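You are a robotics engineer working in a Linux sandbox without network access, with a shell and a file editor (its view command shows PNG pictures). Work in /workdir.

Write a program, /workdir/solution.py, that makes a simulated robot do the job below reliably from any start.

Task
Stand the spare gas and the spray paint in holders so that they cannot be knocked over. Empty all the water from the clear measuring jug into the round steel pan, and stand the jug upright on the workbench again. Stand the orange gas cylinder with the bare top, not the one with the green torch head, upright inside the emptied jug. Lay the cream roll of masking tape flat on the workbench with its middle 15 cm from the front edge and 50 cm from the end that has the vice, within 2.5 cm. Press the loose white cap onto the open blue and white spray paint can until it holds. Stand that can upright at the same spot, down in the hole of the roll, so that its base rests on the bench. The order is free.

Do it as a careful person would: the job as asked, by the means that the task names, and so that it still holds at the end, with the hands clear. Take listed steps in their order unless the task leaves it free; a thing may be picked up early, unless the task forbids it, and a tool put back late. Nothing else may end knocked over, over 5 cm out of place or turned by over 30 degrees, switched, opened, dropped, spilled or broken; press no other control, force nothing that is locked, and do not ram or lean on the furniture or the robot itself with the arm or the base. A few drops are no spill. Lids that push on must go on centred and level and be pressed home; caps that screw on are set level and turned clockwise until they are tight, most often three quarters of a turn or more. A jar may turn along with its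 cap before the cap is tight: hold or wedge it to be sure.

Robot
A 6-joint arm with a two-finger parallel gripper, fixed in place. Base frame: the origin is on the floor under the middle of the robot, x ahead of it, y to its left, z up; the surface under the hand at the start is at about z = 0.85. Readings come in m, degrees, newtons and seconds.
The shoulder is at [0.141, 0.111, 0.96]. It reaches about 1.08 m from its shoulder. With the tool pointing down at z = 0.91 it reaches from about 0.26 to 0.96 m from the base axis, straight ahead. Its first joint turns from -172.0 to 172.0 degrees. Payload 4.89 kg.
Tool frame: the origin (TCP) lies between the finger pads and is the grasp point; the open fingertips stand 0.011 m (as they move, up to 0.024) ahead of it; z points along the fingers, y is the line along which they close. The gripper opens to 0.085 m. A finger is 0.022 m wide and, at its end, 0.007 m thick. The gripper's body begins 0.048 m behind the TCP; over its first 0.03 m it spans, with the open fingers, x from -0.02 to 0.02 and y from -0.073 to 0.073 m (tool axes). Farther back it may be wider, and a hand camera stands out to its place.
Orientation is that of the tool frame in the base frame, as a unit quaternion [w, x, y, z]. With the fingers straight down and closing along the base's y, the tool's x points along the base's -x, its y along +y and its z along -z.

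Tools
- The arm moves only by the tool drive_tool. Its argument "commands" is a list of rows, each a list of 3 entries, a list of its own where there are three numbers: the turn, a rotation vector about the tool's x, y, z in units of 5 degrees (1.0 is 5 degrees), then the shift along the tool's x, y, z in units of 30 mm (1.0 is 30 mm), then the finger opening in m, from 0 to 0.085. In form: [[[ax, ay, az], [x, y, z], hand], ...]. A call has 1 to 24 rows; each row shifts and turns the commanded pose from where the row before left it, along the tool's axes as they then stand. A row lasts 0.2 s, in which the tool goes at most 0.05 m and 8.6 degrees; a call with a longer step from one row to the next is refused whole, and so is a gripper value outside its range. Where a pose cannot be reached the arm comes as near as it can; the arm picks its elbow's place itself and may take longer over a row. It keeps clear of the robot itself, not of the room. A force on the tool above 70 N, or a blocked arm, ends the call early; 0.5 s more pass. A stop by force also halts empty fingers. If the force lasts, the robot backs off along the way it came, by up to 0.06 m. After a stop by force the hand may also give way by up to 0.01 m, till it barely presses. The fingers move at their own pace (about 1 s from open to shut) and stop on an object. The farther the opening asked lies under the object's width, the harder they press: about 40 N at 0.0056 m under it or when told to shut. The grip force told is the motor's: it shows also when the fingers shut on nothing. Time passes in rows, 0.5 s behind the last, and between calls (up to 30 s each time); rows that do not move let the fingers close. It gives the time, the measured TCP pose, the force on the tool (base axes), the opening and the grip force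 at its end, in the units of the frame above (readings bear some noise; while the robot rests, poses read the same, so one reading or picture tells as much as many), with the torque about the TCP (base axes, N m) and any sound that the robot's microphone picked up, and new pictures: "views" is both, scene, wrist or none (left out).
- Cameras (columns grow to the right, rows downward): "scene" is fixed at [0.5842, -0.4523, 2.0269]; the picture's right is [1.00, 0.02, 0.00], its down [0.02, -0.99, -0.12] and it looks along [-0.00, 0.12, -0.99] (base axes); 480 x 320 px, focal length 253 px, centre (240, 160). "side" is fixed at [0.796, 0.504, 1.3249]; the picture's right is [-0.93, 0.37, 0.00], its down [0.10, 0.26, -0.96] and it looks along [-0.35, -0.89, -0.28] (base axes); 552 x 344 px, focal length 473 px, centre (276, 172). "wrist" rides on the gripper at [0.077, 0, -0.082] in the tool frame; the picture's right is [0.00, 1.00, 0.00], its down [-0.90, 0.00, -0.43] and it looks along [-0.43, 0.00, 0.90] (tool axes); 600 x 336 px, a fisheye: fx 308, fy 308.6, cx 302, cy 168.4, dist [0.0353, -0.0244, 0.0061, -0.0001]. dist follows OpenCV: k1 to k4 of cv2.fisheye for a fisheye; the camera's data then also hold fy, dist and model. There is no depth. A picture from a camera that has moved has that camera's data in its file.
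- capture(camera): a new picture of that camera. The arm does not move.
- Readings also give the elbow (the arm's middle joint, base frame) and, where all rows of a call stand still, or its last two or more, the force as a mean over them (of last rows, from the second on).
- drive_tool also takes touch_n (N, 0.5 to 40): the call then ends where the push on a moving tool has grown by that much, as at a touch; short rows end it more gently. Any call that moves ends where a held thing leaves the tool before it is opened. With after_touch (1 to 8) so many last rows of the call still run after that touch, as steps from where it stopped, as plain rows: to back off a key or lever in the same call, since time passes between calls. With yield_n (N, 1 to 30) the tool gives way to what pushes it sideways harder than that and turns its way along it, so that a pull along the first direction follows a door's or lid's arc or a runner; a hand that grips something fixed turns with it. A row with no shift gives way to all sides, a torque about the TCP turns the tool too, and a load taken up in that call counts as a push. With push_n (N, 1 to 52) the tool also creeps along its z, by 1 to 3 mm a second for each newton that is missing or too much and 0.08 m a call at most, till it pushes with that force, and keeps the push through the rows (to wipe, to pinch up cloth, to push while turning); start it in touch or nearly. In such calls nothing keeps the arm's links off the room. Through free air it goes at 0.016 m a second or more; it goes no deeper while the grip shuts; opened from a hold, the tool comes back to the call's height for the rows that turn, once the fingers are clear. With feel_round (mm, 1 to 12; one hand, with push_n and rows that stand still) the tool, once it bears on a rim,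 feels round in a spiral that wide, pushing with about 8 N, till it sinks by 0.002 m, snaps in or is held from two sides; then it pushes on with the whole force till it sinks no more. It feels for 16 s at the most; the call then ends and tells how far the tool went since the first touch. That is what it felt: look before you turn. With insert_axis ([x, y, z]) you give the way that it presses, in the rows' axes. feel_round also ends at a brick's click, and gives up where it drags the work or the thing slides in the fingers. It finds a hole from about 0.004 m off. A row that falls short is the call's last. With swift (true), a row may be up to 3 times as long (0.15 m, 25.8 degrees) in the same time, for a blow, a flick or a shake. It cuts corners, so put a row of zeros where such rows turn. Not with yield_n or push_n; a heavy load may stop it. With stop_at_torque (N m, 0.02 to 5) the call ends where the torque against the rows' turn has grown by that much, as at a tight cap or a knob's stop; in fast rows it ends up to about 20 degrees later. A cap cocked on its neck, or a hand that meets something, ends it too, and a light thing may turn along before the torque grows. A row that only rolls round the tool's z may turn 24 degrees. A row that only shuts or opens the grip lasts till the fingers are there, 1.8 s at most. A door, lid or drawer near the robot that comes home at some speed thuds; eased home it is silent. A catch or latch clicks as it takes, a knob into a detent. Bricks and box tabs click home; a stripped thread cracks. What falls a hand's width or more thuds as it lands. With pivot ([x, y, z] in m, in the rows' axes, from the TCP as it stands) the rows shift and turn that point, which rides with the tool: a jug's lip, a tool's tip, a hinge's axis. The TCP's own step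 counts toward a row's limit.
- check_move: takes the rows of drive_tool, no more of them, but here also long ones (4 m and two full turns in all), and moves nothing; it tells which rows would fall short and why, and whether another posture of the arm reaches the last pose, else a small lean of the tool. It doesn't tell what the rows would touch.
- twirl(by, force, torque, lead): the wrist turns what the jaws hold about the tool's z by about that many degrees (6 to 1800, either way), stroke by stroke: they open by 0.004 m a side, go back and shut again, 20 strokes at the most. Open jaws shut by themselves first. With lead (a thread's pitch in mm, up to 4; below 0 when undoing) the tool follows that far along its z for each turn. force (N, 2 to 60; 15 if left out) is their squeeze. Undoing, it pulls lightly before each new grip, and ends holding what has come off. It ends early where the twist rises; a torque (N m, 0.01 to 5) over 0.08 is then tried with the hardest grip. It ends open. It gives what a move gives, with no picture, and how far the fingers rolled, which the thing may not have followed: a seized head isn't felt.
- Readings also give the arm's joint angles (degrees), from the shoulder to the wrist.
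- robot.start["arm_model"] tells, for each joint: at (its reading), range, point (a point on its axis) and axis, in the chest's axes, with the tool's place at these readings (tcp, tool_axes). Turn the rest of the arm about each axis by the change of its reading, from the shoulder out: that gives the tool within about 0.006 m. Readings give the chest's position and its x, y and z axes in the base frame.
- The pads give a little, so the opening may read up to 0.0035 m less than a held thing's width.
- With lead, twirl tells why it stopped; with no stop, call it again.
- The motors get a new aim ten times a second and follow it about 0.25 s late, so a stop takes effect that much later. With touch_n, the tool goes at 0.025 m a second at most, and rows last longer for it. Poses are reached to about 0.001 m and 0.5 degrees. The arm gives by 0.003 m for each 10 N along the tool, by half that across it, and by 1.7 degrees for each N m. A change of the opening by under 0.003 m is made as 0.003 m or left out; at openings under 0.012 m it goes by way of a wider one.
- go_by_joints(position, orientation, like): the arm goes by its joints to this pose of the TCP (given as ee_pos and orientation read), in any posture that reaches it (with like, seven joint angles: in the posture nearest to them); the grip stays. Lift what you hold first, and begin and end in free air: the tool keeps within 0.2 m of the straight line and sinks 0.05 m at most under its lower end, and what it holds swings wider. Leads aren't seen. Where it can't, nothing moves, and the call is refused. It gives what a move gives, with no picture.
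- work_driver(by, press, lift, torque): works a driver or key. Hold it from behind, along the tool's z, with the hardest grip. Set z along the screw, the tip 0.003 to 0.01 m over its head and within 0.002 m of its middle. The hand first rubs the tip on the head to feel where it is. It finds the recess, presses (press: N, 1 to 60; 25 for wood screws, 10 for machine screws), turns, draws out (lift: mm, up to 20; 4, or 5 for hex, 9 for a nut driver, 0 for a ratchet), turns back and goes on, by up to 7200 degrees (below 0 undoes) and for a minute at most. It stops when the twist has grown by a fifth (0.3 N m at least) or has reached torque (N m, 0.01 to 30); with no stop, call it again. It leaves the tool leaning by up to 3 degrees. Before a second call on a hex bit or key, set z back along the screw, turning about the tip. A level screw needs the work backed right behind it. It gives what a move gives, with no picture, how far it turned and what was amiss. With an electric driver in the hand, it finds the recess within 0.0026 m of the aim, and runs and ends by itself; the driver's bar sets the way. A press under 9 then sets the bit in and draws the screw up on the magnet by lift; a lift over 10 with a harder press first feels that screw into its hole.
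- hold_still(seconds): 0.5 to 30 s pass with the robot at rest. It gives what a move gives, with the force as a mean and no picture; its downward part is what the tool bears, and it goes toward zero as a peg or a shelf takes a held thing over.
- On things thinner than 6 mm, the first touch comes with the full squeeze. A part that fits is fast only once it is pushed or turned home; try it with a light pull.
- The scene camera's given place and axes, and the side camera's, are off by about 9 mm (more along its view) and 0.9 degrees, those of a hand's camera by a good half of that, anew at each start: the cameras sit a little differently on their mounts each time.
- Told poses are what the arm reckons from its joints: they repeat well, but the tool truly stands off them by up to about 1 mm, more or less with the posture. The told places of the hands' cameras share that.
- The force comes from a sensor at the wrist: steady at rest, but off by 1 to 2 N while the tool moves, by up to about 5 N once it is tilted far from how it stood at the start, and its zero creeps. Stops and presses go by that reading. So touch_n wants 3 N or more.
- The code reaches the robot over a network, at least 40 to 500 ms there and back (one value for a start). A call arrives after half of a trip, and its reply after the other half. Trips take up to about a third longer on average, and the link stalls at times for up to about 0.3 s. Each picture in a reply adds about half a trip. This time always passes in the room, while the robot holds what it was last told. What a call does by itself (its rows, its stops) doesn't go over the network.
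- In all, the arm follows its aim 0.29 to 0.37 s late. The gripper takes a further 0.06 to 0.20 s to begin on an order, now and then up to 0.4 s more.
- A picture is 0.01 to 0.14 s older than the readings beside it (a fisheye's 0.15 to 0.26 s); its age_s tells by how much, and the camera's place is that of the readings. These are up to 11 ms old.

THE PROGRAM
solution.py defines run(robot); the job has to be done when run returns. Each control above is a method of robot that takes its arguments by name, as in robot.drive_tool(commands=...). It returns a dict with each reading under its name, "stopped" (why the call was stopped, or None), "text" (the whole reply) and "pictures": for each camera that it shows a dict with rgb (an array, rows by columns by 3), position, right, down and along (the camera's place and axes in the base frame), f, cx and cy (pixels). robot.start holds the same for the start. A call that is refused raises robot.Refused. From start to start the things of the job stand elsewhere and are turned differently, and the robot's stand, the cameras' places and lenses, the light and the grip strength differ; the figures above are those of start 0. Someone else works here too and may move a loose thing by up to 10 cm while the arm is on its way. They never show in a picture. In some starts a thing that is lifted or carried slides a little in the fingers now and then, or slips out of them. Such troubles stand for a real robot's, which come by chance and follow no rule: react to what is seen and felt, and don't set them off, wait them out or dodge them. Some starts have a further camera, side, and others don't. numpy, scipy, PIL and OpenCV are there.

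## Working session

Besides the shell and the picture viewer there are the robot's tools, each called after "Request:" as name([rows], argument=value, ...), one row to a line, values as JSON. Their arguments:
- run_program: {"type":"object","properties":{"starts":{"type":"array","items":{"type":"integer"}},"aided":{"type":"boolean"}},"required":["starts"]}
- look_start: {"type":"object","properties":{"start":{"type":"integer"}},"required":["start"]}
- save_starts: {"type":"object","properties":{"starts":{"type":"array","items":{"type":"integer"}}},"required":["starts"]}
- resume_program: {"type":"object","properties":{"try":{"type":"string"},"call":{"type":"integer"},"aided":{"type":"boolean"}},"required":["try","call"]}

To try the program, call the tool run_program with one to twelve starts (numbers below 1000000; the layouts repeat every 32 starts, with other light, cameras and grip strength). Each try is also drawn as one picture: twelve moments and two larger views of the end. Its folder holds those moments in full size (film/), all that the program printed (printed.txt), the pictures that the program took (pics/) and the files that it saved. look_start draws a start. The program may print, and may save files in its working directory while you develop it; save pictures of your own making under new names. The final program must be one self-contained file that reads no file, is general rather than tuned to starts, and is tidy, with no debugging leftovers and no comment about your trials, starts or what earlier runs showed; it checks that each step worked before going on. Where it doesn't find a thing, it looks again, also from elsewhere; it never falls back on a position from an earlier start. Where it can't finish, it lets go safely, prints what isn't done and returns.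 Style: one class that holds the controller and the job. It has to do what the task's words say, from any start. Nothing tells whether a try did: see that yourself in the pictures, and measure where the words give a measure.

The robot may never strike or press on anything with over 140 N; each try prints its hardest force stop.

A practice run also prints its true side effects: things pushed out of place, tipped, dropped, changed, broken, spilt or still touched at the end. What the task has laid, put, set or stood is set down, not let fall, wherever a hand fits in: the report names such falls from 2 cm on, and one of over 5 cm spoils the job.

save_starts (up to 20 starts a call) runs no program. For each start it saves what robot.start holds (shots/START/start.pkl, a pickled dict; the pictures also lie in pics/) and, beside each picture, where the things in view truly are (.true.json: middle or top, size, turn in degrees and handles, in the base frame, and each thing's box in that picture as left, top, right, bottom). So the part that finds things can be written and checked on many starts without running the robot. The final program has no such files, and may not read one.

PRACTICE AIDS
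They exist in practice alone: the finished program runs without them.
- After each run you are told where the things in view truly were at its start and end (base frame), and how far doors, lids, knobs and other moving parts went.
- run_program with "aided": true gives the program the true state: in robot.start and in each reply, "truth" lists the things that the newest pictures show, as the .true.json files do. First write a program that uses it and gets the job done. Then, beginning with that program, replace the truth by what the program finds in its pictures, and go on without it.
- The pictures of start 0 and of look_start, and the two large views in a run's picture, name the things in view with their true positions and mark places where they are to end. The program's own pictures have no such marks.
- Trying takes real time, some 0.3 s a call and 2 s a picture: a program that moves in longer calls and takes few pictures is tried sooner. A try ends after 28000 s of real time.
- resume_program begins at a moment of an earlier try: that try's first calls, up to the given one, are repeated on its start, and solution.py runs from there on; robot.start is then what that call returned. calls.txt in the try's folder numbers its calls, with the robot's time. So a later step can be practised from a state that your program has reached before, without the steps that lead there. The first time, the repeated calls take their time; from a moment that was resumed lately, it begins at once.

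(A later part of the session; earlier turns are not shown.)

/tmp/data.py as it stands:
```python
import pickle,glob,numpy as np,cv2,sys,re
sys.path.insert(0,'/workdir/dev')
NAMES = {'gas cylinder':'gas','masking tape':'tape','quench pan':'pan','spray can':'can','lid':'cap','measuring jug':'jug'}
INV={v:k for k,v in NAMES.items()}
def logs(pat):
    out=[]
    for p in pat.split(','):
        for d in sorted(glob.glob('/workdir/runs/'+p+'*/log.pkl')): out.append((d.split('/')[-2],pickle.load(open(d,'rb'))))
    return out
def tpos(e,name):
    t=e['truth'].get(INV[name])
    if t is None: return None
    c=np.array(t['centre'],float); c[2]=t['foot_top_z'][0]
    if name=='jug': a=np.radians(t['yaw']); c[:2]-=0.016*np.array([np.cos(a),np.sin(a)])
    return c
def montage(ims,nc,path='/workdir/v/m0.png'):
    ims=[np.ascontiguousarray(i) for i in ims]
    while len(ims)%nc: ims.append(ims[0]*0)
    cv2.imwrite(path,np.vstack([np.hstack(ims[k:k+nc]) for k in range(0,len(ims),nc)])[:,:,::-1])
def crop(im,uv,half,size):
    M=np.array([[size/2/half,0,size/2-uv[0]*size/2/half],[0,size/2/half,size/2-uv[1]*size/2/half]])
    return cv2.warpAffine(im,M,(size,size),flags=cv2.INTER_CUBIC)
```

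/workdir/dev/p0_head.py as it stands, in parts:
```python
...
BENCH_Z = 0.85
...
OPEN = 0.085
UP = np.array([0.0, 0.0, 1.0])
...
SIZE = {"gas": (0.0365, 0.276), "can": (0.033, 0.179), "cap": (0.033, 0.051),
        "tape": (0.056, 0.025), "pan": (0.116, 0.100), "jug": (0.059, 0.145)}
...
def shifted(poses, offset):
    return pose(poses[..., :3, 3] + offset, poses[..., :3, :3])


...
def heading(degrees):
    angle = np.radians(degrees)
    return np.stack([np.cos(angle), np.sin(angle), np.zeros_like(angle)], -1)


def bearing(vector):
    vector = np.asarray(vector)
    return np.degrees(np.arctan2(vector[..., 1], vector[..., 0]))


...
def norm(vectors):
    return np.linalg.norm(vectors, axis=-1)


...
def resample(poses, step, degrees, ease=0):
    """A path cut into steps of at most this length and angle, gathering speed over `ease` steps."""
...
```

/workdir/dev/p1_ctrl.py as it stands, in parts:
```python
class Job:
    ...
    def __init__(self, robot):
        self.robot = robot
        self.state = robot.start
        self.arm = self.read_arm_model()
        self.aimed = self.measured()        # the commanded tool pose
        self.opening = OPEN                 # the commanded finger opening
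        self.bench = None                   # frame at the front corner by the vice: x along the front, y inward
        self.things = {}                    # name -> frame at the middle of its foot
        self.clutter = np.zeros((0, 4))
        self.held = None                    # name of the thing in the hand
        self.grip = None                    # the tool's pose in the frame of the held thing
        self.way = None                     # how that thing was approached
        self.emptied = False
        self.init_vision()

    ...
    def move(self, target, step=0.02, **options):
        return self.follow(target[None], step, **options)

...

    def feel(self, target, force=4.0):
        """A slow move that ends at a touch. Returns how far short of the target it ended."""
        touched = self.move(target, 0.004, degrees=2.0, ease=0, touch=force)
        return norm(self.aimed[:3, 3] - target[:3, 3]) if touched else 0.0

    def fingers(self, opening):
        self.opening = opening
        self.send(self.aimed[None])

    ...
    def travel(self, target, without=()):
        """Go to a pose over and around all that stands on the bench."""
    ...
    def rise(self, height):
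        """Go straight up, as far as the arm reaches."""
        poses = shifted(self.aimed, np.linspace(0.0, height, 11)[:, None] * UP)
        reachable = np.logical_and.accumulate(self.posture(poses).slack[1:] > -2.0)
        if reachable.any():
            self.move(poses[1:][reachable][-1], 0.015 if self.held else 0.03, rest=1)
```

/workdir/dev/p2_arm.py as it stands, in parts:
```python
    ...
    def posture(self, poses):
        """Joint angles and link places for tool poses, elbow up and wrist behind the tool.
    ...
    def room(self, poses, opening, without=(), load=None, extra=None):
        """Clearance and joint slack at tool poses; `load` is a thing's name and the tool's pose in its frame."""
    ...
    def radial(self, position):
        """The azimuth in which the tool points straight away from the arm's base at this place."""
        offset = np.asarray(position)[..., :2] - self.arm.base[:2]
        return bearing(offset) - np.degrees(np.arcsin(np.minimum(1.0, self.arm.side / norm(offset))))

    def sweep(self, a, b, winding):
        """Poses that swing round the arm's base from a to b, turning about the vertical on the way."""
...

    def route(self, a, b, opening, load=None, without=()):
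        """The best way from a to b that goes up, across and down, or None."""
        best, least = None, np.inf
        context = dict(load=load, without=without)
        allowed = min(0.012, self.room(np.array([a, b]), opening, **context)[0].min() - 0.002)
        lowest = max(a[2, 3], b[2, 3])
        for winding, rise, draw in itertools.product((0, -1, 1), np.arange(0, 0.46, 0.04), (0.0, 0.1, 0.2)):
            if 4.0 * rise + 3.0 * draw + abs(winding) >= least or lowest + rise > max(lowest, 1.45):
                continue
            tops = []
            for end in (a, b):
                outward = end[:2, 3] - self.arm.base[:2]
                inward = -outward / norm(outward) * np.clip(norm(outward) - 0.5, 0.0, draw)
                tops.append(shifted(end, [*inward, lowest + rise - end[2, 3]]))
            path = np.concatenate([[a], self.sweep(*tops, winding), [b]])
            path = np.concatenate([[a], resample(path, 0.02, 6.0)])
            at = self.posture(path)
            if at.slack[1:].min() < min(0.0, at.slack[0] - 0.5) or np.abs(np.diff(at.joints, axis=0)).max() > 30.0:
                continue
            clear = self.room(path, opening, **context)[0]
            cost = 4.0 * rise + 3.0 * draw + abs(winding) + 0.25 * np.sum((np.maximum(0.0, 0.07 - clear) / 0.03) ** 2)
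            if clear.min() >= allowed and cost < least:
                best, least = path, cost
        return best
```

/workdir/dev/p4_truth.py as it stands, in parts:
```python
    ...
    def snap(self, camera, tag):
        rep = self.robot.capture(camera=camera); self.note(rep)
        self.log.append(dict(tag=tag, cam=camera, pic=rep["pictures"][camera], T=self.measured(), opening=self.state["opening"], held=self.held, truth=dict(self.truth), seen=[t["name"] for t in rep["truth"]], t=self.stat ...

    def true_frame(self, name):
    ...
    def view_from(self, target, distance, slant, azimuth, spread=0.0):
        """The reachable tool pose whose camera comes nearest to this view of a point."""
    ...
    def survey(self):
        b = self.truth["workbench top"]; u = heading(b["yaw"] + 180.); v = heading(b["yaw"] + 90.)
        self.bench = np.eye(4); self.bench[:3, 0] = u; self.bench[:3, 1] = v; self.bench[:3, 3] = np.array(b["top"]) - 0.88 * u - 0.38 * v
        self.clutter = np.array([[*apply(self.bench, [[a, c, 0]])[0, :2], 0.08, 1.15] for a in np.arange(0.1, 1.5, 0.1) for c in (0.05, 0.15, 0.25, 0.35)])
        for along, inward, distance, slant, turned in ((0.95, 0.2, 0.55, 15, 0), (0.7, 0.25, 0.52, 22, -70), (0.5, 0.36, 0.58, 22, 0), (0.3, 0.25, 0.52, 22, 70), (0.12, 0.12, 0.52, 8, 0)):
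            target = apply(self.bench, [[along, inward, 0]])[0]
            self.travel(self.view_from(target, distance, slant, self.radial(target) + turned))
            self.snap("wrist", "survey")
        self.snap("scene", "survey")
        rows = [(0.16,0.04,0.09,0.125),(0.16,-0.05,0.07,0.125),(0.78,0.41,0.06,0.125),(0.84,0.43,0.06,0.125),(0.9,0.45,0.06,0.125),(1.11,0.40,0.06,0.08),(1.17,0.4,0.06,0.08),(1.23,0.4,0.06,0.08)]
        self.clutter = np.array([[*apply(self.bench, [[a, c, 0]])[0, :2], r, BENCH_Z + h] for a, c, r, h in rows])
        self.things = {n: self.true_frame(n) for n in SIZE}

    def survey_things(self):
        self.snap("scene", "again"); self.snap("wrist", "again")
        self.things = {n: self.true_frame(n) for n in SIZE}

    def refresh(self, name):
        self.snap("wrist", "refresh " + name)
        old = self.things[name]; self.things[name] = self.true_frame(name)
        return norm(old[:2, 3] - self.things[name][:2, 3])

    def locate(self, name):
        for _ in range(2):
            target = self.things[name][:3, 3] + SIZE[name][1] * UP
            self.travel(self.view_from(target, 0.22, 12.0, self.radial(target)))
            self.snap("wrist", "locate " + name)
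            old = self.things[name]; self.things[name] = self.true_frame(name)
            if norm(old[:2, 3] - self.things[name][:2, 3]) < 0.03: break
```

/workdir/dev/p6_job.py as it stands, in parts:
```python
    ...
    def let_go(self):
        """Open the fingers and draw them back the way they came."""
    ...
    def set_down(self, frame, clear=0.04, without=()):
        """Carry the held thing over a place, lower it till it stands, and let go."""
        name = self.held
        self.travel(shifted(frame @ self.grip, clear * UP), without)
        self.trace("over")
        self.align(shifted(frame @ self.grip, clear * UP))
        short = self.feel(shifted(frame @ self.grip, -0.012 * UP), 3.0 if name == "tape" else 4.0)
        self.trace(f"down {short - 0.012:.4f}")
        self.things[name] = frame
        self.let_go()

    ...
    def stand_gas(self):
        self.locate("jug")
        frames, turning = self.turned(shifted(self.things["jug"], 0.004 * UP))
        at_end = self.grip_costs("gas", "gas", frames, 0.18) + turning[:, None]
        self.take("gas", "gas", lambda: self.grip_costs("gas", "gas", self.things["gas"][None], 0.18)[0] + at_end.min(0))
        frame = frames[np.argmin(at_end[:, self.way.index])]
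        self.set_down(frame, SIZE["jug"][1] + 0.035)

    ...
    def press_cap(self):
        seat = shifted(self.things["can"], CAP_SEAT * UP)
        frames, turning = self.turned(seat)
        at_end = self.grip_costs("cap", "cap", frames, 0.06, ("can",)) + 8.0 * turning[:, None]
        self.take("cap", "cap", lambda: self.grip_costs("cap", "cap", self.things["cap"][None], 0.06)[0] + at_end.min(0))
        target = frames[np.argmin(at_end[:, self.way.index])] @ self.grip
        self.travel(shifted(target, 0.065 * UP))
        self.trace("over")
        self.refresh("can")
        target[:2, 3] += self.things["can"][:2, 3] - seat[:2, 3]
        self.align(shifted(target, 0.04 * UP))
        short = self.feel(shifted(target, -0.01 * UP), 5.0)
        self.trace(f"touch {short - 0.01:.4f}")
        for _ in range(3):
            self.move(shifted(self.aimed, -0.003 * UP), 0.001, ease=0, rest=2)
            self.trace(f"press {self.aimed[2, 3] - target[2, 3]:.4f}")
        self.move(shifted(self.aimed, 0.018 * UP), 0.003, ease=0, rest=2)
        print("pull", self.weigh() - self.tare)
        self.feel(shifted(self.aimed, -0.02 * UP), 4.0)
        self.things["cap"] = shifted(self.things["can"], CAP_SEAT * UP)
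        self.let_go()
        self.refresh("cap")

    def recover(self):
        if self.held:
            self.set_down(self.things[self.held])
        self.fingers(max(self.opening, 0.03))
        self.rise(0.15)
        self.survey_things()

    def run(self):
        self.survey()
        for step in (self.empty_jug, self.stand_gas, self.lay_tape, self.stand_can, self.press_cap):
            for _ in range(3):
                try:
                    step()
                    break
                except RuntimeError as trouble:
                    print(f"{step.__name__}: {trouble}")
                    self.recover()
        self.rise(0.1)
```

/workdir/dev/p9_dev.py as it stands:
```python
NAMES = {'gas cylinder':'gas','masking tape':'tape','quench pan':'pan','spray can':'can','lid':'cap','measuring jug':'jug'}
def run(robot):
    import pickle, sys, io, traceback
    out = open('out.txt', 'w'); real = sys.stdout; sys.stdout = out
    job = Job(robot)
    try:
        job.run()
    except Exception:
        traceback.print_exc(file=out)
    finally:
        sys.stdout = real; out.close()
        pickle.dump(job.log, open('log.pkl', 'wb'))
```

```bash
cd /workdir/dev; python3 - <<'E'
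import re
p=open('p2_arm.py').read()
a=p.index('    def route(')
p=p[:a]+'''    def route(self, a, b, opening, load=None, without=()):
        """The best way from a to b that goes up, across and down, or None."""
        best, least = None, np.inf
        context = dict(load=load, without=without)
        allowed = min(0.012, self.room(np.array([a, b]), opening, **context)[0].min() - 0.002)
        low, high = sorted((a[2, 3], b[2, 3]))
        levels = np.r_[np.arange(high, 1.45, 0.04), np.arange(high - 0.08, low, -0.08), low]
        for winding, level, draw in itertools.product((0, -1, 1), levels, (0.0, 0.1, 0.2)):
            detour = 4.0 * abs(level - high) + 3.0 * draw + abs(winding)
            if detour >= least:
                continue
            tops = []
            for end in (a, b):
                outward = end[:2, 3] - self.arm.base[:2]
                inward = -outward / norm(outward) * np.clip(norm(outward) - 0.5, 0.0, draw)
                tops.append(shifted(end, [*inward, level - end[2, 3]]))
            path = np.concatenate([[a], self.sweep(*tops, winding), [b]])
            path = np.concatenate([[a], resample(path, 0.02, 6.0)])
            at = self.posture(path)
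            if at.slack[1:].min() < min(0.0, at.slack[0] - 0.5) or np.abs(np.diff(at.joints, axis=0)).max() > 30.0:
                continue
            clear = self.room(path, opening, **context)[0]
            cost = detour + 0.25 * np.sum((np.maximum(0.0, 0.07 - clear) / 0.03) ** 2)
            if clear.min() >= allowed and cost < least:
                best, least = path, cost
        return best

'''
open('p2_arm.py','w').write(p)
p=open('p1_ctrl.py').read()
a=p.index('    def feel('); b=p.index('    def fingers(')
p=p[:a]+'''    def feel(self, target, force=4.0, expected=0.0):
        """A slow move that ends at a touch. Returns how far short of the target it ended.

        A touch that comes earlier than expected counts only if a second one follows at the same place.
        """
        short = np.inf
        while self.move(target, 0.004, degrees=2.0, ease=0, touch=force):
            before, short = short, norm(self.aimed[:3, 3] - target[:3, 3])
            print("      touch", round(short, 4), self.state["force"])
            if short <= expected or before - short < 0.002:
                return short
        return 0.0

'''+p[b:]
open('p1_ctrl.py','w').write(p)
p=open('p6_job.py').read()
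p=p.replace('''-0.012 * UP), 3.0 if name == "tape" else 4.0)''','''-0.012 * UP), 3.0 if name == "tape" else 4.0, 0.018)''')
p=p.replace('''short = self.feel(shifted(target, -0.01 * UP), 5.0)''','''short = self.feel(shifted(target, -0.01 * UP), 5.0, 0.014)''')
p=p.replace('''self.feel(shifted(self.aimed, -0.02 * UP), 4.0)''','''self.feel(shifted(self.aimed, -0.02 * UP), 4.0, 0.02)''')
p=p.replace('''        self.fingers(max(self.opening, 0.03))
        self.rise(0.15)
''','''        elif self.opening == 0.0:
            self.snap("wrist", "slipped"); self.snap("scene", "slipped")
            self.let_go()
        self.rise(max(0.0, BENCH_Z + 0.33 - self.aimed[2, 3]))
''')
p=p.replace('''        self.set_down(frame, SIZE["jug"][1] + 0.035)''','''        self.glance_jug(frame)
        self.set_down(frame, SIZE["jug"][1] + 0.035)''')
p=p.replace('''            for _ in range(3):
                try:
                    step()
                    break
                except RuntimeError as trouble:
                    print(f"{step.__name__}: {trouble}")''','''            for _ in range(3):
                try:
                    step()
                    break
                except RuntimeError as trouble:
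                    print(f"{step.__name__}: {trouble}", self.state["t"], self.state["ee_pos"], self.state["stopped"])''')
p=p.replace('''        self.rise(0.1)
''','''        self.rise(0.1)
        self.locate("tape"); self.locate("gas")
''')
open('p6_job.py','w').write(p)
p=open('p4_truth.py').read()
p=p.replace('''        self.things = {n: self.true_frame(n) for n in SIZE}

    def refresh''','''        self.things = {n: self.true_frame(n) for n in SIZE}
        if any(self.truth[k]["tilt"] > 20 for k in NAMES if k in self.truth):
            for name in SIZE:
                if self.truth[{v: k for k, v in NAMES.items()}[name]]["tilt"] > 20:
                    print("TOPPLED", self.truth[{v: k for k, v in NAMES.items()}[name]])
                    t = self.things[name][:3, 3]
                    for turned in (-60, 0, 60):
                        self.travel(self.view_from(t, 0.45, 15.0, self.radial(t) + turned)); self.snap("wrist", "toppled " + name)
            raise SystemError("toppled")

    def glance_jug(self, frame):
        base = frame @ self.grip
        ahead = heading(bearing(base[:3, 2])); side = np.cross(UP, ahead)
        poses = np.array([shifted(base, -d * ahead + s * side + h * UP) for d in (0.1, 0.15, 0.2) for s in (-0.16, -0.12, 0.12, 0.16) for h in (0.04, 0.08, 0.12)])
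        cost = self.cost([poses], 0.07, load=("gas", self.grip)) + 10 * (poses[:, 2, 3] - base[2, 3])
        print("   glance cost", cost.min())
        if np.isfinite(cost.min()):
            self.travel(poses[np.argmin(cost)]); self.snap("wrist", "glance jug"); self.snap("scene", "glance jug")

    def refresh''')
p=p.replace('''        for _ in range(2):
            target = self.things[name]''','''        self.opening = OPEN
        for _ in range(2):
            target = self.things[name]''')
p=p.replace('''((0.95, 0.2, 0.55, 15, 0), (0.7, 0.25, 0.52, 22, -70), (0.5, 0.36, 0.58, 22, 0), (0.3, 0.25, 0.52, 22, 70), (0.12, 0.12, 0.52, 8, 0)):
''','''((0.45, 0.22, 0.52, 10, 0), (0.25, 0.42, 0.55, 20, 0), (0.0, 0.15, 0.5, 5, 0), (-0.05, 0.48, 0.55, 22, 0), (-0.3, 0.42, 0.55, 20, 0), (-0.42, 0.15, 0.5, 5, 0)):
            along += -self.bench[:3, 3] @ u + self.arm.base @ u
''')
open('p4_truth.py','w').write(p)
E
cat p0_head.py p1_ctrl.py p2_arm.py p3_plan.py p4_truth.py p6_job.py p9_dev.py > ../solution.py; python3 -c "import ast;ast.parse(open('/workdir/solution.py').read())"; python3 - <<'E'
import pickle
s=pickle.load(open('/workdir/shots/0/start.pkl','rb')); print(s['arm_model']['range'], s.keys())
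E
```

```text
[[-170.0, 170.0], [-95.0, 112.0], [0.0, 0.0], [2.0, 164.0], [-66.0, 273.0], [-170.0, 170.0], [-175.0, 175.0]] dict_keys(['stopped', 'text', 't', 'ee_pos', 'orientation', 'force', 'wrist_torque', 'opening', 'finger_force', 'joint angles', 'elbow', 'chest position', 'chest axes', 'pictures', 'arm_model'])
```

Request:
run_program(starts=[8,9,10,11,12,13,14,15,16,17,18,19], aided=true)

```text
start 8: the program ran to its end; ended at 342 s after 162 calls; force stops 0; side effects: none; picture: runs/011_start8/film.png
truly, at the start (base frame, m): measuring jug middle [0.586, -0.199, 0.922], turned -29.0 degrees; quench pan middle [0.634, -0.776, 0.9], turned 15.0 degrees; workbench top top [0.778, -0.353, 0.85], turned -135.0 degrees; gas cylinder middle [0.642, 0.016, 0.988], turned 92.0 degrees; masking tape middle [0.347, -0.404, 0.862], turned 72.0 degrees; spray can middle [0.453, -0.508, 0.939], turned 123.0 degrees
truly, at the end (base frame, m): measuring jug middle [0.588, -0.225, 0.922], turned -159.0 degrees; quench pan middle [0.634, -0.776, 0.9], turned 15.0 degrees; workbench top top [0.778, -0.353, 0.85], turned -135.0 degrees; gas cylinder middle [0.603, -0.219, 0.992], turned 76.0 degrees; masking tape middle [0.345, -0.459, 0.862], turned 71.0 degrees; spray can middle [0.345, -0.46, 0.939], turned 123.0 degrees; brazed steel bracket middle [0.795, -0.413, 0.94], turned -135.0 degrees; lid middle [0.345, -0.46, 1.023], turned -135.0 degrees; welding magnet middle [0.816, -0.409, 0.925], turned -135.0 degrees; fire brick middle [0.785, -0.414, 0.882], turned -156.0 degrees
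truly, parts that move: vice jaw slides from 0 (shut) to 80 (open) mm: 0 at the start, 0 to 0 on the way, 0 at the end; vice screw bar turns from 0 (shut) to 200 (open) degrees: 0 at the start, 0 to 0 on the way, 0 at the end

start 9: the program ran to its end; ended at 313 s after 158 calls; force stops 0; side effects: none; picture: runs/011_start9/film.png
truly, at the start (base frame, m): measuring jug middle [0.58, -0.219, 0.922], turned -115.0 degrees; quench pan middle [0.68, -0.73, 0.9], turned 87.0 degrees; workbench top top [0.884, -0.389, 0.85], turned -135.0 degrees; gas cylinder middle [0.833, -0.247, 0.988], turned 68.0 degrees; masking tape middle [0.32, -0.801, 0.862], turned -56.0 degrees; spray can middle [0.651, -0.46, 0.939], turned 140.0 degrees; lid middle [0.283, -0.523, 0.876], turned -135.0 degrees; vice jaw middle [0.099, -0.622, 0.92], slid to 0.0 (shut 0.0, open 0.08); vice screw bar middle [0.046, -0.569, 0.896], turned to 0.0 degrees (shut 0.0, open 200.0)
truly, at the end (base frame, m): measuring jug middle [0.631, -0.239, 0.922], turned -141.0 degrees; quench pan middle [0.68, -0.73, 0.9], turned 87.0 degrees; workbench top top [0.884, -0.389, 0.85], turned -135.0 degrees; gas cylinder middle [0.645, -0.232, 0.992], turned 89.0 degrees; masking tape middle [0.453, -0.495, 0.862], turned -41.0 degrees; spray can middle [0.454, -0.495, 0.939], turned 124.0 degrees; lid middle [0.454, -0.495, 1.023], turned -115.0 degrees
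truly, parts that move: vice jaw slides from 0 (shut) to 80 (open) mm: 0 at the start, 0 to 0 on the way, 0 at the end; vice screw bar turns from 0 (shut) to 200 (open) degrees: 0 at the start, 0 to 0 on the way, 0 at the end

start 10: the program ran to its end; ended at 371 s after 203 calls; force stops 0; side effects: none; picture: runs/011_start10/film.png
truly, at the start (base frame, m): measuring jug middle [0.518, -0.308, 0.922], turned -130.0 degrees; quench pan middle [0.552, -0.58, 0.9], turned -135.0 degrees; workbench top top [0.778, -0.354, 0.85], turned -135.0 degrees; gas cylinder middle [0.699, -0.254, 0.988], turned 72.0 degrees; masking tape middle [0.426, -0.752, 0.862], turned 107.0 degrees; spray can middle [0.395, -0.225, 0.939], turned 37.0 degrees; lid middle [0.177, -0.488, 0.876], turned -135.0 degrees
truly, at the end (base frame, m): measuring jug middle [0.588, -0.135, 0.922], turned -162.0 degrees; quench pan middle [0.552, -0.58, 0.9], turned -135.0 degrees; workbench top top [0.778, -0.354, 0.85], turned -135.0 degrees; gas cylinder middle [0.601, -0.131, 0.992], turned 14.0 degrees; masking tape middle [0.346, -0.46, 0.862], turned 120.0 degrees; spray can middle [0.345, -0.458, 0.939], turned 22.0 degrees
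truly, parts that move: vice jaw slides from 0 (shut) to 80 (open) mm: 0 at the start, 0 to 0 on the way, 0 at the end; vice screw bar turns from 0 (shut) to 200 (open) degrees: 0 at the start, 0 to 0 on the way, 0 at the end

start 11: the program ran to its end; ended at 262 s after 138 calls; force stops 0; side effects: none; picture: runs/011_start11/film.png
truly, at the start (base frame, m): measuring jug middle [0.653, -0.21, 0.922], turned -116.0 degrees; quench pan middle [0.563, -0.721, 0.9], turned -147.0 degrees; workbench top top [0.849, -0.353, 0.85], turned -135.0 degrees; gas cylinder middle [0.697, -0.009, 0.988], turned 24.0 degrees; masking tape middle [0.271, -0.684, 0.862], turned 148.0 degrees; spray can middle [0.49, -0.363, 0.939], turned 128.0 degrees
truly, at the end (base frame, m): measuring jug middle [0.64, -0.207, 0.922], turned -139.0 degrees; quench pan middle [0.563, -0.721, 0.9], turned -147.0 degrees; workbench top top [0.849, -0.353, 0.85], turned -135.0 degrees; gas cylinder middle [0.653, -0.197, 0.992], turned 9.0 degrees; masking tape middle [0.419, -0.462, 0.862], turned 89.0 degrees; spray can middle [0.418, -0.462, 0.939], turned 128.0 degrees; lid middle [0.418, -0.462, 1.023], turned -135.0 degrees; brazed steel bracket middle [0.866, -0.412, 0.94], turned -135.0 degrees; welding magnet middle [0.886, -0.408, 0.925], turned -135.0 degrees
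truly, parts that move: vice jaw slides from 0 (shut) to 80 (open) mm: 0 at the start, 0 to 0 on the way, 0 at the end; vice screw bar turns from 0 (shut) to 200 (open) degrees: 0 at the start, 0 to 0 on the way, 0 at the end

start 12: the program ran to its end; ended at 279 s after 140 calls; force stops 0; side effects: none; picture: runs/011_start12/film.png
truly, at the start (base frame, m): measuring jug middle [0.62, -0.23, 0.922], turned 84.0 degrees; quench pan middle [0.534, -0.705, 0.9], turned -131.0 degrees; workbench top top [0.813, -0.318, 0.85], turned -135.0 degrees; gas cylinder middle [0.77, -0.044, 0.988], turned 5.0 degrees; masking tape middle [0.272, -0.788, 0.862], turned 155.0 degrees; spray can middle [0.431, -0.312, 0.939], turned 33.0 degrees; vice jaw middle [0.028, -0.551, 0.92], slid to 0.0 (shut 0.0, open 0.08); lid middle [0.212, -0.453, 0.876], turned -135.0 degrees; vice screw bar middle [-0.025, -0.498, 0.896], turned to 0.0 degrees (shut 0.0, open 200.0)
truly, at the end (base frame, m): measuring jug middle [0.624, -0.235, 0.922], turned 60.0 degrees; quench pan middle [0.534, -0.705, 0.9], turned -131.0 degrees; workbench top top [0.813, -0.318, 0.85], turned -135.0 degrees; gas cylinder middle [0.617, -0.25, 0.992], turned -10.0 degrees; masking tape middle [0.381, -0.425, 0.862], turned 169.0 degrees; spray can middle [0.382, -0.427, 0.939], turned 33.0 degrees; lid middle [0.382, -0.427, 1.023], turned -135.0 degrees; brazed steel bracket middle [0.831, -0.377, 0.94], turned -135.0 degrees; welding magnet middle [0.851, -0.373, 0.925], turned -135.0 degrees; fire brick middle [0.82, -0.378, 0.882], turned -156.0 degrees
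truly, parts that move: vice jaw slides from 0 (shut) to 80 (open) mm: 0 at the start, 0 to 0 on the way, 0 at the end; vice screw bar turns from 0 (shut) to 200 (open) degrees: 0 at the start, 0 to 0 on the way, 0 at the end

start 13: the program ran to its end; ended at 308 s after 157 calls; force stops 0; side effects: none; picture: runs/011_start13/film.png
truly, at the start (base frame, m): measuring jug middle [0.577, -0.235, 0.922], turned 180.0 degrees; quench pan middle [0.738, -0.72, 0.9], turned 154.0 degrees; workbench top top [0.884, -0.389, 0.85], turned -135.0 degrees; gas cylinder middle [0.734, -0.11, 0.988], turned 96.0 degrees; masking tape middle [0.434, -0.835, 0.862], turned 50.0 degrees; spray can middle [0.469, -0.364, 0.939], turned 103.0 degrees
truly, at the end (base frame, m): measuring jug middle [0.63, -0.231, 0.922], turned -160.0 degrees; quench pan middle [0.738, -0.72, 0.9], turned 154.0 degrees; workbench top top [0.884, -0.389, 0.85], turned -135.0 degrees; gas cylinder middle [0.646, -0.226, 0.992], turned 96.0 degrees; masking tape middle [0.439, -0.494, 0.862], turned 143.0 degrees; spray can middle [0.442, -0.491, 0.939], turned 56.0 degrees; lid middle [0.442, -0.491, 1.023], turned -123.0 degrees
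truly, parts that move: vice jaw slides from 0 (shut) to 80 (open) mm: 0 at the start, 0 to 0 on the way, 0 at the end; vice screw bar turns from 0 (shut) to 200 (open) degrees: 0 at the start, 0 to 0 on the way, 0 at the end

start 14: the program ran to its end; ended at 302 s after 158 calls; force stops 0; side effects: none; picture: runs/011_start14/film.png
truly, at the start (base frame, m): measuring jug middle [0.574, -0.226, 0.922], turned -106.0 degrees; quench pan middle [0.605, -0.773, 0.9], turned 138.0 degrees; workbench top top [0.849, -0.354, 0.85], turned -135.0 degrees; gas cylinder middle [0.703, -0.014, 0.988], turned 173.0 degrees; masking tape middle [0.305, -0.75, 0.862], turned -52.0 degrees; spray can middle [0.361, -0.327, 0.939], turned -125.0 degrees
truly, at the end (base frame, m): measuring jug middle [0.574, -0.219, 0.922], turned -159.0 degrees; quench pan middle [0.605, -0.773, 0.9], turned 138.0 degrees; workbench top top [0.849, -0.354, 0.85], turned -135.0 degrees; gas cylinder middle [0.59, -0.213, 0.992], turned 158.0 degrees; masking tape middle [0.418, -0.46, 0.862], turned -67.0 degrees; spray can middle [0.418, -0.459, 0.939], turned -125.0 degrees; lid middle [0.418, -0.459, 1.023], turned -141.0 degrees
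truly, parts that move: vice jaw slides from 0 (shut) to 80 (open) mm: 0 at the start, 0 to 0 on the way, 0 at the end; vice screw bar turns from 0 (shut) to 200 (open) degrees: 0 at the start, 0 to 0 on the way, 0 at the end

start 15: the program ran to its end; ended at 269 s after 144 calls; force stops 0; side effects: none; picture: runs/011_start15/film.png
truly, at the start (base frame, m): measuring jug middle [0.635, -0.187, 0.922], turned 41.0 degrees; quench pan middle [0.771, -0.758, 0.9], turned 145.0 degrees; workbench top top [0.919, -0.353, 0.85], turned -135.0 degrees; gas cylinder middle [0.882, -0.13, 0.988], turned 51.0 degrees; masking tape middle [0.474, -0.751, 0.862], turned -146.0 degrees; spray can middle [0.574, -0.351, 0.939], turned -125.0 degrees
truly, at the end (base frame, m): measuring jug middle [0.667, -0.206, 0.922], turned 61.0 degrees; quench pan middle [0.771, -0.758, 0.9], turned 145.0 degrees; workbench top top [0.919, -0.353, 0.85], turned -135.0 degrees; gas cylinder middle [0.663, -0.22, 0.992], turned 51.0 degrees; masking tape middle [0.491, -0.455, 0.862], turned -130.0 degrees; spray can middle [0.491, -0.455, 0.939], turned -110.0 degrees; lid middle [0.491, -0.455, 1.023], turned -135.0 degrees
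truly, parts that move: vice jaw slides from 0 (shut) to 80 (open) mm: 0 at the start, 0 to 0 on the way, 0 at the end; vice screw bar turns from 0 (shut) to 200 (open) degrees: 0 at the start, 0 to 0 on the way, 0 at the end

start 16: the program ran to its end; ended at 324 s after 170 calls; force stops 0; side effects: none; picture: runs/011_start16/film.png
truly, at the start (base frame, m): measuring jug middle [0.57, -0.188, 0.922], turned 75.0 degrees; quench pan middle [0.7, -0.795, 0.9], turned -37.0 degrees; workbench top top [0.849, -0.353, 0.85], turned -135.0 degrees; gas cylinder middle [0.718, -0.288, 0.988], turned -36.0 degrees; masking tape middle [0.437, -0.479, 0.862], turned -28.0 degrees; spray can middle [0.388, -0.284, 0.939], turned -136.0 degrees
truly, at the end (base frame, m): measuring jug middle [0.597, -0.205, 0.922], turned 61.0 degrees; quench pan middle [0.7, -0.795, 0.9], turned -37.0 degrees; workbench top top [0.849, -0.353, 0.85], turned -135.0 degrees; gas cylinder middle [0.583, -0.222, 0.992], turned -6.0 degrees; masking tape middle [0.417, -0.46, 0.862], turned -28.0 degrees; spray can middle [0.417, -0.46, 0.939], turned -136.0 degrees; lid middle [0.417, -0.46, 1.023], turned -135.0 degrees
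truly, parts that move: vice jaw slides from 0 (shut) to 80 (open) mm: 0 at the start, 0 to 0 on the way, 0 at the end; vice screw bar turns from 0 (shut) to 200 (open) degrees: 0 at the start, 0 to 0 on the way, 0 at the end

start 17: the program ran to its end; ended at 329 s after 155 calls; force stops 0; side effects: none; picture: runs/011_start17/film.png
truly, at the start (base frame, m): measuring jug middle [0.546, 0.237, 0.922], turned -82.0 degrees; quench pan middle [0.897, 0.019, 0.9], turned -78.0 degrees; workbench top top [0.7, 0.4, 0.85], turned -90.0 degrees; gas cylinder middle [0.466, 0.435, 0.988], turned -93.0 degrees; masking tape middle [0.617, -0.225, 0.862], turned -83.0 degrees; spray can middle [0.358, 0.344, 0.939], turned 140.0 degrees; vice jaw middle [0.31, -0.32, 0.92], slid to 0.0 (shut 0.0, open 0.08); lid middle [0.37, -0.12, 0.876], turned -90.0 degrees; vice screw bar middle [0.235, -0.32, 0.896], turned to 0.0 degrees (shut 0.0, open 200.0)
truly, at the end (base frame, m): measuring jug middle [0.551, 0.27, 0.922], turned -40.0 degrees; quench pan middle [0.897, 0.019, 0.9], turned -78.0 degrees; workbench top top [0.7, 0.4, 0.85], turned -90.0 degrees; gas cylinder middle [0.54, 0.277, 0.992], turned -63.0 degrees; masking tape middle [0.471, 0.021, 0.862], turned -67.0 degrees; spray can middle [0.471, 0.022, 0.939], turned 125.0 degrees; lid middle [0.471, 0.022, 1.023], turned -90.0 degrees; brazed steel bracket middle [0.754, 0.37, 0.94], turned -90.0 degrees; welding magnet middle [0.766, 0.388, 0.925], turned -90.0 degrees; fire brick middle [0.748, 0.362, 0.882], turned -111.0 degrees
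truly, parts that move: vice jaw slides from 0 (shut) to 80 (open) mm: 0 at the start, 0 to 0 on the way, 0 at the end; vice screw bar turns from 0 (shut) to 200 (open) degrees: 0 at the start, 0 to 0 on the way, 0 at the end

start 18: the program ran to its end; ended at 418 s after 172 calls; force stops 0; side effects: none; picture: runs/011_start18/film.png
truly, at the start (base frame, m): measuring jug middle [0.679, -0.193, 0.922], turned -68.0 degrees; quench pan middle [0.708, -0.781, 0.9], turned 154.0 degrees; workbench top top [0.884, -0.389, 0.85], turned -135.0 degrees; gas cylinder middle [0.812, -0.101, 0.988], turned -40.0 degrees; masking tape middle [0.211, -0.788, 0.862], turned -71.0 degrees; spray can middle [0.496, -0.386, 0.939], turned -24.0 degrees; lid middle [0.283, -0.523, 0.876], turned -135.0 degrees
truly, at the end (base frame, m): measuring jug middle [0.679, -0.204, 0.922], turned -120.0 degrees; quench pan middle [0.708, -0.781, 0.9], turned 154.0 degrees; workbench top top [0.884, -0.389, 0.85], turned -135.0 degrees; gas cylinder middle [0.688, -0.191, 0.992], turned -40.0 degrees; masking tape middle [0.452, -0.495, 0.862], turned -71.0 degrees; spray can middle [0.451, -0.495, 0.939], turned -24.0 degrees; lid middle [0.451, -0.495, 1.023], turned -135.0 degrees
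truly, parts that move: vice jaw slides from 0 (shut) to 80 (open) mm: 0 at the start, 0 to 0 on the way, 0 at the end; vice screw bar turns from 0 (shut) to 200 (open) degrees: 0 at the start, 0 to 0 on the way, 0 at the end

start 19: the program ran to its end; ended at 295 s after 142 calls; force stops 0; side effects: none; picture: runs/011_start19/film.png
truly, at the start (base frame, m): measuring jug middle [0.604, -0.066, 0.922], turned 55.0 degrees; quench pan middle [0.68, -0.698, 0.9], turned -10.0 degrees; workbench top top [0.813, -0.318, 0.85], turned -135.0 degrees; gas cylinder middle [0.707, -0.154, 0.988], turned 142.0 degrees; masking tape middle [0.219, -0.604, 0.862], turned 137.0 degrees; spray can middle [0.435, -0.32, 0.939], turned 93.0 degrees
truly, at the end (base frame, m): measuring jug middle [0.725, 0.0, 0.922], turned 80.0 degrees; quench pan middle [0.68, -0.698, 0.9], turned -10.0 degrees; workbench top top [0.813, -0.318, 0.85], turned -135.0 degrees; gas cylinder middle [0.724, -0.015, 0.992], turned 142.0 degrees; masking tape middle [0.382, -0.425, 0.862], turned 93.0 degrees; spray can middle [0.381, -0.424, 0.939], turned 93.0 degrees; round steel bar middle [0.919, -0.071, 0.853], turned -123.0 degrees
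truly, parts that move: vice jaw slides from 0 (shut) to 80 (open) mm: 0 at the start, 0 to 0 on the way, 0 at the end; vice screw bar turns from 0 (shut) to 200 (open) degrees: 0 at the start, 0 to 0 on the way, 0 at the end
```

```bash
cd /workdir; cat > /tmp/odd.py <<'E'
import glob,sys,re
for d in sorted(glob.glob('/workdir/runs/'+sys.argv[1]+'*'),key=lambda s:int(s.split('start')[1])):
    print('==',d.split('/')[-1])
    for l in open(d+'/out.txt'):
        l=l.rstrip()
        m=re.search(r'slide\(tool\) mm \[(.*)\] tilt (\d+)',l)
        if m:
            v=[abs(float(x)) for x in m.group(1).split()]
            lim=9 if 'jug' in l else 2.5
            if max(v)>lim or int(m.group(2))>(7 if 'jug' in l else 1): print(l)
        elif 'touch' in l and 'cap' not in l:
            v=float(l.split()[1])
            if v>0.021: print(l)
        elif ' down ' in l:
            if abs(float(l.split()[2]))>(0.012 if 'jug' in l else 0.004): print(l)
        elif 'poured' in l or 'glance' in l and 'inf' not in l or 'cap press' in l and 'snap' not in l or 'cap touch' in l: pass
        else: print(l.replace("['heard: snap']",'SNAP'),end=' |\n' if 'MOVED' in l or ':' in l and 'snap' not in l else ' | ')
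    print()
E
python3 /tmp/odd.py 011
```

```text
== 011_start8
full 7.2 |    MOVED masking tape [0.347, -0.404, 0.862] -> [0.283, -0.407, 0.862] 0 t 220.5 tcp [0.3023, -0.4163, 0.928] |
   cap press -0.0055 [-0.3, 3.1, 11.3] SNAP | pull 4.199999999999999 | 
== 011_start9
full 6.1000000000000005 |    gas over t 148.3 slide(tool) mm [ 9. -1.  4.] tilt 1 op 0.0692 20.0
      touch 0.0225 [1.7, -1.3, -5.2]
      touch 0.0224 [1.3, -1.7, -4.5]
   gas down 0.0104 [1.3, -1.7, -4.5] []
press_cap: the cap slipped out of the fingers 253.5 [0.2833, -0.5244, 1.0401] stopped in row 6: the held thing left the tool; the commanded pose is now the measured one |
   cap press -0.0053 [-1.2, 1.4, 10.6] SNAP | pull 4.300000000000001 | 
== 011_start10
empty_jug: the jug slipped out of the fingers 41.7 [0.5848, -0.2303, 1.0201] stopped in row 9: the held thing left the tool; the commanded pose is now the measured one |
empty_jug: the jug slipped out of the fingers 71.0 [0.5905, -0.19, 1.0192] stopped in row 11: the held thing left the tool; the commanded pose is now the measured one |
full 6.5 |       touch 0.1718 [1.4, -0.8, -7.4]
   MOVED masking tape [0.426, -0.752, 0.862] -> [0.361, -0.756, 0.862] 0 t 261.3 tcp [0.3802, -0.7643, 0.9276] |
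   cap press -0.0055 [-1.0, 2.8, 12.7] SNAP | pull 4.7 | 
== 011_start11
full 6.7 |    cap press -0.0084 [1.3, 1.6, 17.2] SNAP | pull 4.4 | 
== 011_start12
full 7.9 |    cap press -0.0052 [-2.1, 2.4, 11.9] SNAP | pull 5.199999999999999 | 
== 011_start13
   jug over t 98.2 slide(tool) mm [10.  0. -2.] tilt 4 op 0.0096 42.9
      touch 0.0218 [-0.5, 0.1, -1.3]
full 6.7 | stand_can: the can slipped out of the fingers 218.5 [0.4545, -0.4981, 1.0564] stopped in row 8: the held thing left the tool; the commanded pose is now the measured one |
   MOVED masking tape [0.453, -0.495, 0.862] -> [0.439, -0.494, 0.862] 0 t 218.5 tcp [0.4545, -0.4981, 1.0564] |
   MOVED spray can [0.469, -0.363, 0.979] -> [0.445, -0.467, 0.966] 10 t 218.5 tcp [0.4545, -0.4981, 1.0564] |
   cap press -0.0071 [-0.7, 1.7, 10.5] SNAP | pull 5.1000000000000005 | 
== 011_start14
   jug over pan t 87.9 slide(tool) mm [11.  1.  5.] tilt 5 op 0.0101 40.9
   jug over t 128.3 slide(tool) mm [12.  1.  5.] tilt 8 op 0.0097 40.7
      touch 0.0294 [2.4, -1.3, -1.7]
      touch 0.0297 [1.8, -1.7, -0.5]
   jug down 0.0177 [1.8, -1.7, -0.5] []
full 6.5 |    cap press -0.0061 [-0.3, 1.5, 11.7] SNAP | pull 4.2 | 
== 011_start15
      touch 0.0216 [0.7, -0.2, -1.1]
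      touch 0.0213 [0.1, -0.4, -1.6]
full 6.7 |    MOVED masking tape [0.474, -0.751, 0.862] -> [0.454, -0.688, 0.862] 0 t 163.0 tcp [0.4276, -0.7631, 0.9276] |
      touch 0.0328 [-0.1, -1.3, 3.7]
      touch 0.0328 [0.0, -1.1, 0.3]
   tape down 0.0208 [0.0, -1.1, 0.3] []
   cap press -0.0055 [0.5, 2.9, 11.2] SNAP | pull 5.2 | 
== 011_start16
full 7.0 | stand_gas: the fingers didn't close on the gas 134.9 [0.7137, -0.2159, 1.1906] None |
stand_gas: the fingers didn't close on the gas 162.5 [0.714, -0.2199, 1.2366] None |
   gas lifted t 186.3 slide(tool) mm [-1. -4.  0.] tilt 0 op 0.0704 25.9
   gas over t 198.4 slide(tool) mm [-0. -5.  1.] tilt 4 op 0.0704 25.7
   cap press -0.0053 [0.8, 1.8, 11.8] SNAP | pull 4.0 | 
== 011_start17
full 5.8 | stand_gas: the fingers didn't close on the gas 137.5 [0.4002, 0.4504, 1.2308] None |
   gas lifted t 166.5 slide(tool) mm [-1. -5.  1.] tilt 1 op 0.07 23.0
   gas over t 179.9 slide(tool) mm [-1. -5.  1.] tilt 3 op 0.0696 22.8
   cap press -0.0056 [-0.9, 1.9, 12.7] SNAP | pull 4.699999999999999 | 
== 011_start18
full 6.1 | lay_tape: the fingers didn't close on the tape 271.8 [0.2519, -0.8117, 0.9283] None |
   MOVED masking tape [0.211, -0.788, 0.862] -> [0.167, -0.845, 0.862] 0 t 274.7 tcp [0.2522, -0.8112, 1.0791] |
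   cap press -0.0050 [2.1, 1.7, 10.9] SNAP | pull 5.1 | 
== 011_start19
full 6.0 |    cap press -0.0055 [0.4, 1.5, 12.1] SNAP | pull 3.6 | 
```

```bash
cd /workdir; python3 - <<'E'
exec(open('/tmp/data.py').read())
for pat,name in (('011_start16','gas'),('011_start17','gas'),('011_start10','jug'),('011_start13','can'),('011_start9','cap')):
    n,L=logs(pat)[0]; print(n)
    for i,e in enumerate(L):
        if (name in e['tag'] or e['tag'] in ('slipped','again')) and e['cam']=='wrist':
            t=e['truth'][INV[name]]
            if pat[-2:]=='10' and e['t']>110: break
            print(' ',i,e['tag'],e['t'],np.round(e['T'][:3,3],3),np.round(e['T'][:3,2],2),e['opening'],t['centre'],t['yaw'],t['tilt'])
E
```

```text
011_start16
  15 refresh gas 119.2 [ 0.714 -0.215  1.192] [ 0.03 -0.85 -0.52] 0.0851 [0.718, -0.288, 0.988] -36.0 0
  16 refresh gas 120.2 [ 0.714 -0.215  1.192] [ 0.03 -0.85 -0.52] 0.0851 [0.718, -0.288, 0.988] -36.0 0
  18 again 136.8 [ 0.713 -0.221  1.274] [ 0.03 -0.85 -0.52] 0.0851 [0.718, -0.288, 0.988] -36.0 0
  20 refresh gas 146.6 [ 0.714 -0.219  1.25 ] [ 0.03 -0.85 -0.52] 0.0851 [0.718, -0.288, 0.988] -36.0 0
  21 refresh gas 147.8 [ 0.714 -0.218  1.237] [ 0.03 -0.86 -0.51] 0.0851 [0.718, -0.288, 0.988] -36.0 0
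  23 again 164.4 [ 0.714 -0.224  1.321] [ 0.03 -0.86 -0.51] 0.0851 [0.718, -0.288, 0.988] -36.0 0
  25 refresh gas 169.2 [ 0.611 -0.24   1.361] [-0.02  0.07 -1.  ] 0.0851 [0.718, -0.288, 0.988] -36.0 0
  26 refresh gas 174.9 [ 0.712 -0.213  1.112] [ 0.03 -0.85 -0.53] 0.0851 [0.718, -0.288, 0.988] -36.0 0
  27 gas lifted 186.3 [ 0.715 -0.289  1.106] [ 0.02 -0.85 -0.53] 0.0704 [0.715, -0.292, 1.027] -36.0 0
  30 gas over 198.4 [ 0.584 -0.236  1.269] [ 0.46 -0.67 -0.58] 0.0704 [0.583, -0.234, 1.19] -3.0 4
  49 locate gas 323.7 [ 0.596 -0.225  1.248] [-0.19  0.14 -0.97] 0.0848 [0.583, -0.222, 0.992] -6.0 0
011_start17
  15 refresh gas 119.6 [0.399 0.451 1.231] [ 0.84 -0.21 -0.51] 0.0852 [0.466, 0.435, 0.988] -93.0 0
  16 refresh gas 121.0 [0.399 0.451 1.231] [ 0.84 -0.21 -0.51] 0.0852 [0.466, 0.435, 0.988] -93.0 0
  18 again 139.6 [0.404 0.45  1.314] [ 0.84 -0.21 -0.51] 0.0848 [0.466, 0.435, 0.988] -93.0 0
  20 refresh gas 147.0 [0.563 0.282 1.324] [-0.26 -0.06 -0.96] 0.0848 [0.466, 0.435, 0.988] -93.0 0
  21 refresh gas 153.9 [0.396 0.448 1.104] [ 0.83 -0.21 -0.51] 0.0848 [0.466, 0.435, 0.988] -93.0 0
  22 gas lifted 166.5 [0.47  0.43  1.099] [ 0.83 -0.21 -0.51] 0.07 [0.469, 0.43, 1.027] -93.0 1
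  25 gas over 179.9 [0.556 0.273 1.244] [ 0.8   0.24 -0.55] 0.0696 [0.552, 0.272, 1.172] -62.0 3
  44 locate gas 328.6 [0.549 0.284 1.246] [-0.23 -0.07 -0.97] 0.0848 [0.54, 0.277, 0.992] -63.0 0
011_start10
  7 locate jug 22.2 [ 0.535 -0.303  1.113] [-0.16  0.17 -0.97] 0.0852 [0.518, -0.308, 0.922] -130.0 0
  8 refresh jug 26.3 [ 0.548 -0.349  1.098] [ 0. -0. -1.] 0.0336 [0.518, -0.308, 0.922] -130.0 0
  9 refresh jug 28.7 [ 0.548 -0.349  1.037] [ 0. -0. -1.] 0.0336 [0.518, -0.308, 0.922] -130.0 0
  10 jug lifted 38.9 [ 0.547 -0.349  1.018] [-0.01  0.01 -1.  ] 0.0044 [0.52, -0.31, 0.959] -131.0 4
  11 slipped 41.7 [ 0.585 -0.23   1.02 ] [-0.01  0.03 -1.  ] 0.0 [0.547, -0.26, 0.922] -138.0 0
  14 again 48.3 [ 0.584 -0.232  1.18 ] [-0.01  0.03 -1.  ] 0.034 [0.547, -0.26, 0.922] -138.0 0
  15 locate jug 51.4 [ 0.566 -0.256  1.112] [-0.18  0.15 -0.97] 0.0848 [0.547, -0.26, 0.922] -138.0 0
  16 refresh jug 55.5 [ 0.57  -0.305  1.098] [-0. -0. -1.] 0.034 [0.547, -0.26, 0.922] -138.0 0
  17 refresh jug 58.0 [ 0.571 -0.304  1.038] [-0. -0. -1.] 0.034 [0.547, -0.26, 0.922] -138.0 0
  18 jug lifted 68.3 [ 0.571 -0.305  1.018] [ 0.  0. -1.] 0.0044 [0.549, -0.263, 0.958] -139.0 4
  19 slipped 71.0 [ 0.59  -0.19   1.019] [ 0.01  0.02 -1.  ] 0.0 [0.577, -0.177, 0.922] -153.0 0
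  22 again 77.6 [ 0.59  -0.191  1.18 ] [ 0.01  0.02 -1.  ] 0.034 [0.577, -0.177, 0.922] -153.0 0
  23 locate jug 80.3 [ 0.6   -0.175  1.112] [-0.2   0.13 -0.97] 0.0852 [0.577, -0.177, 0.922] -153.0 0
  24 refresh jug 83.4 [ 0.594 -0.113  1.098] [-0.  0. -1.] 0.034 [0.577, -0.177, 0.922] -153.0 0
  25 refresh jug 85.7 [ 0.594 -0.114  1.039] [ 0. -0. -1.] 0.034 [0.577, -0.177, 0.922] -153.0 0
  26 jug lifted 95.9 [ 0.594 -0.112  1.018] [-0.  0. -1.] 0.0044 [0.578, -0.171, 0.958] -153.0 5
  27 jug over 98.2 [ 0.611 -0.079  1.017] [-0.01 -0.03 -1.  ] 0.0044 [0.587, -0.137, 0.959] -160.0 3
  29 locate jug 109.2 [ 0.61  -0.14   1.112] [-0.21  0.11 -0.97] 0.0852 [0.588, -0.134, 0.922] -160.0 0
011_start13
  27 refresh can 201.3 [ 0.468 -0.363  1.124] [ 0.  0. -1.] 0.0852 [0.469, -0.364, 0.939] 103.0 0
  28 refresh can 203.7 [ 0.47  -0.364  1.064] [ 0.   -0.01 -1.  ] 0.0852 [0.469, -0.364, 0.939] 103.0 0
  29 can lifted 215.7 [ 0.469 -0.364  1.03 ] [-0.  0. -1.] 0.066 [0.469, -0.363, 0.979] 103.0 0
  30 slipped 218.5 [ 0.454 -0.498  1.056] [ 0.02 -0.   -1.  ] 0.034 [0.445, -0.467, 0.966] 94.0 10
  33 again 226.1 [ 0.453 -0.497  1.174] [ 0.01  0.   -1.  ] 0.0852 [0.442, -0.46, 0.964] 56.0 0
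  34 refresh can 228.5 [ 0.442 -0.459  1.144] [-0.    0.01 -1.  ] 0.0852 [0.442, -0.46, 0.964] 56.0 0
  35 refresh can 230.9 [ 0.442 -0.46   1.089] [-0.01 -0.   -1.  ] 0.0852 [0.442, -0.46, 0.964] 56.0 0
  36 can lifted 242.9 [ 0.442 -0.46   1.055] [ 0.01 -0.   -1.  ] 0.0652 [0.442, -0.46, 1.004] 56.0 0
  37 can over 244.9 [ 0.438 -0.494  1.046] [ 0.01 -0.   -1.  ] 0.0652 [0.439, -0.494, 0.995] 56.0 1
  38 refresh can 255.1 [ 0.439 -0.494  1.065] [ 0. -0. -1.] 0.0852 [0.44, -0.493, 0.939] 56.0 0
  43 refresh can 277.9 [ 0.44  -0.493  1.092] [ 0.01  0.   -1.  ] 0.0648 [0.44, -0.493, 0.939] 56.0 0
011_start9
  32 refresh cap 237.6 [ 0.282 -0.523  0.999] [ 0.   -0.01 -1.  ] 0.0853 [0.283, -0.523, 0.876] -135.0 0
  33 refresh cap 240.0 [ 0.283 -0.522  0.939] [ 0. -0. -1.] 0.0853 [0.283, -0.523, 0.876] -135.0 0
  34 cap lifted 251.4 [ 0.284 -0.523  0.919] [-0.    0.01 -1.  ] 0.0659 [0.283, -0.523, 0.916] -135.0 0
  35 slipped 253.5 [ 0.283 -0.524  1.04 ] [ 0.    0.01 -1.  ] 0.0036 [0.282, -0.522, 0.876] -114.0 0
  38 again 261.3 [ 0.283 -0.524  1.18 ] [ 0.    0.01 -1.  ] 0.0848 [0.282, -0.522, 0.876] -114.0 0
  39 refresh cap 264.3 [ 0.282 -0.522  0.999] [ 0. -0. -1.] 0.0848 [0.282, -0.522, 0.876] -114.0 0
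  40 refresh cap 266.9 [ 0.282 -0.522  0.939] [-0.01 -0.   -1.  ] 0.0848 [0.282, -0.522, 0.876] -114.0 0
  41 cap lifted 278.2 [ 0.282 -0.522  0.919] [ 0.  0. -1.] 0.0659 [0.282, -0.522, 0.915] -114.0 0
  42 cap over 282.9 [ 0.453 -0.496  1.092] [ 0.  0. -1.] 0.0659 [0.453, -0.496, 1.089] -114.0 0
  44 refresh cap 303.3 [ 0.454 -0.496  1.086] [ 0.01  0.01 -1.  ] 0.0848 [0.454, -0.495, 1.023] -115.0 0
```

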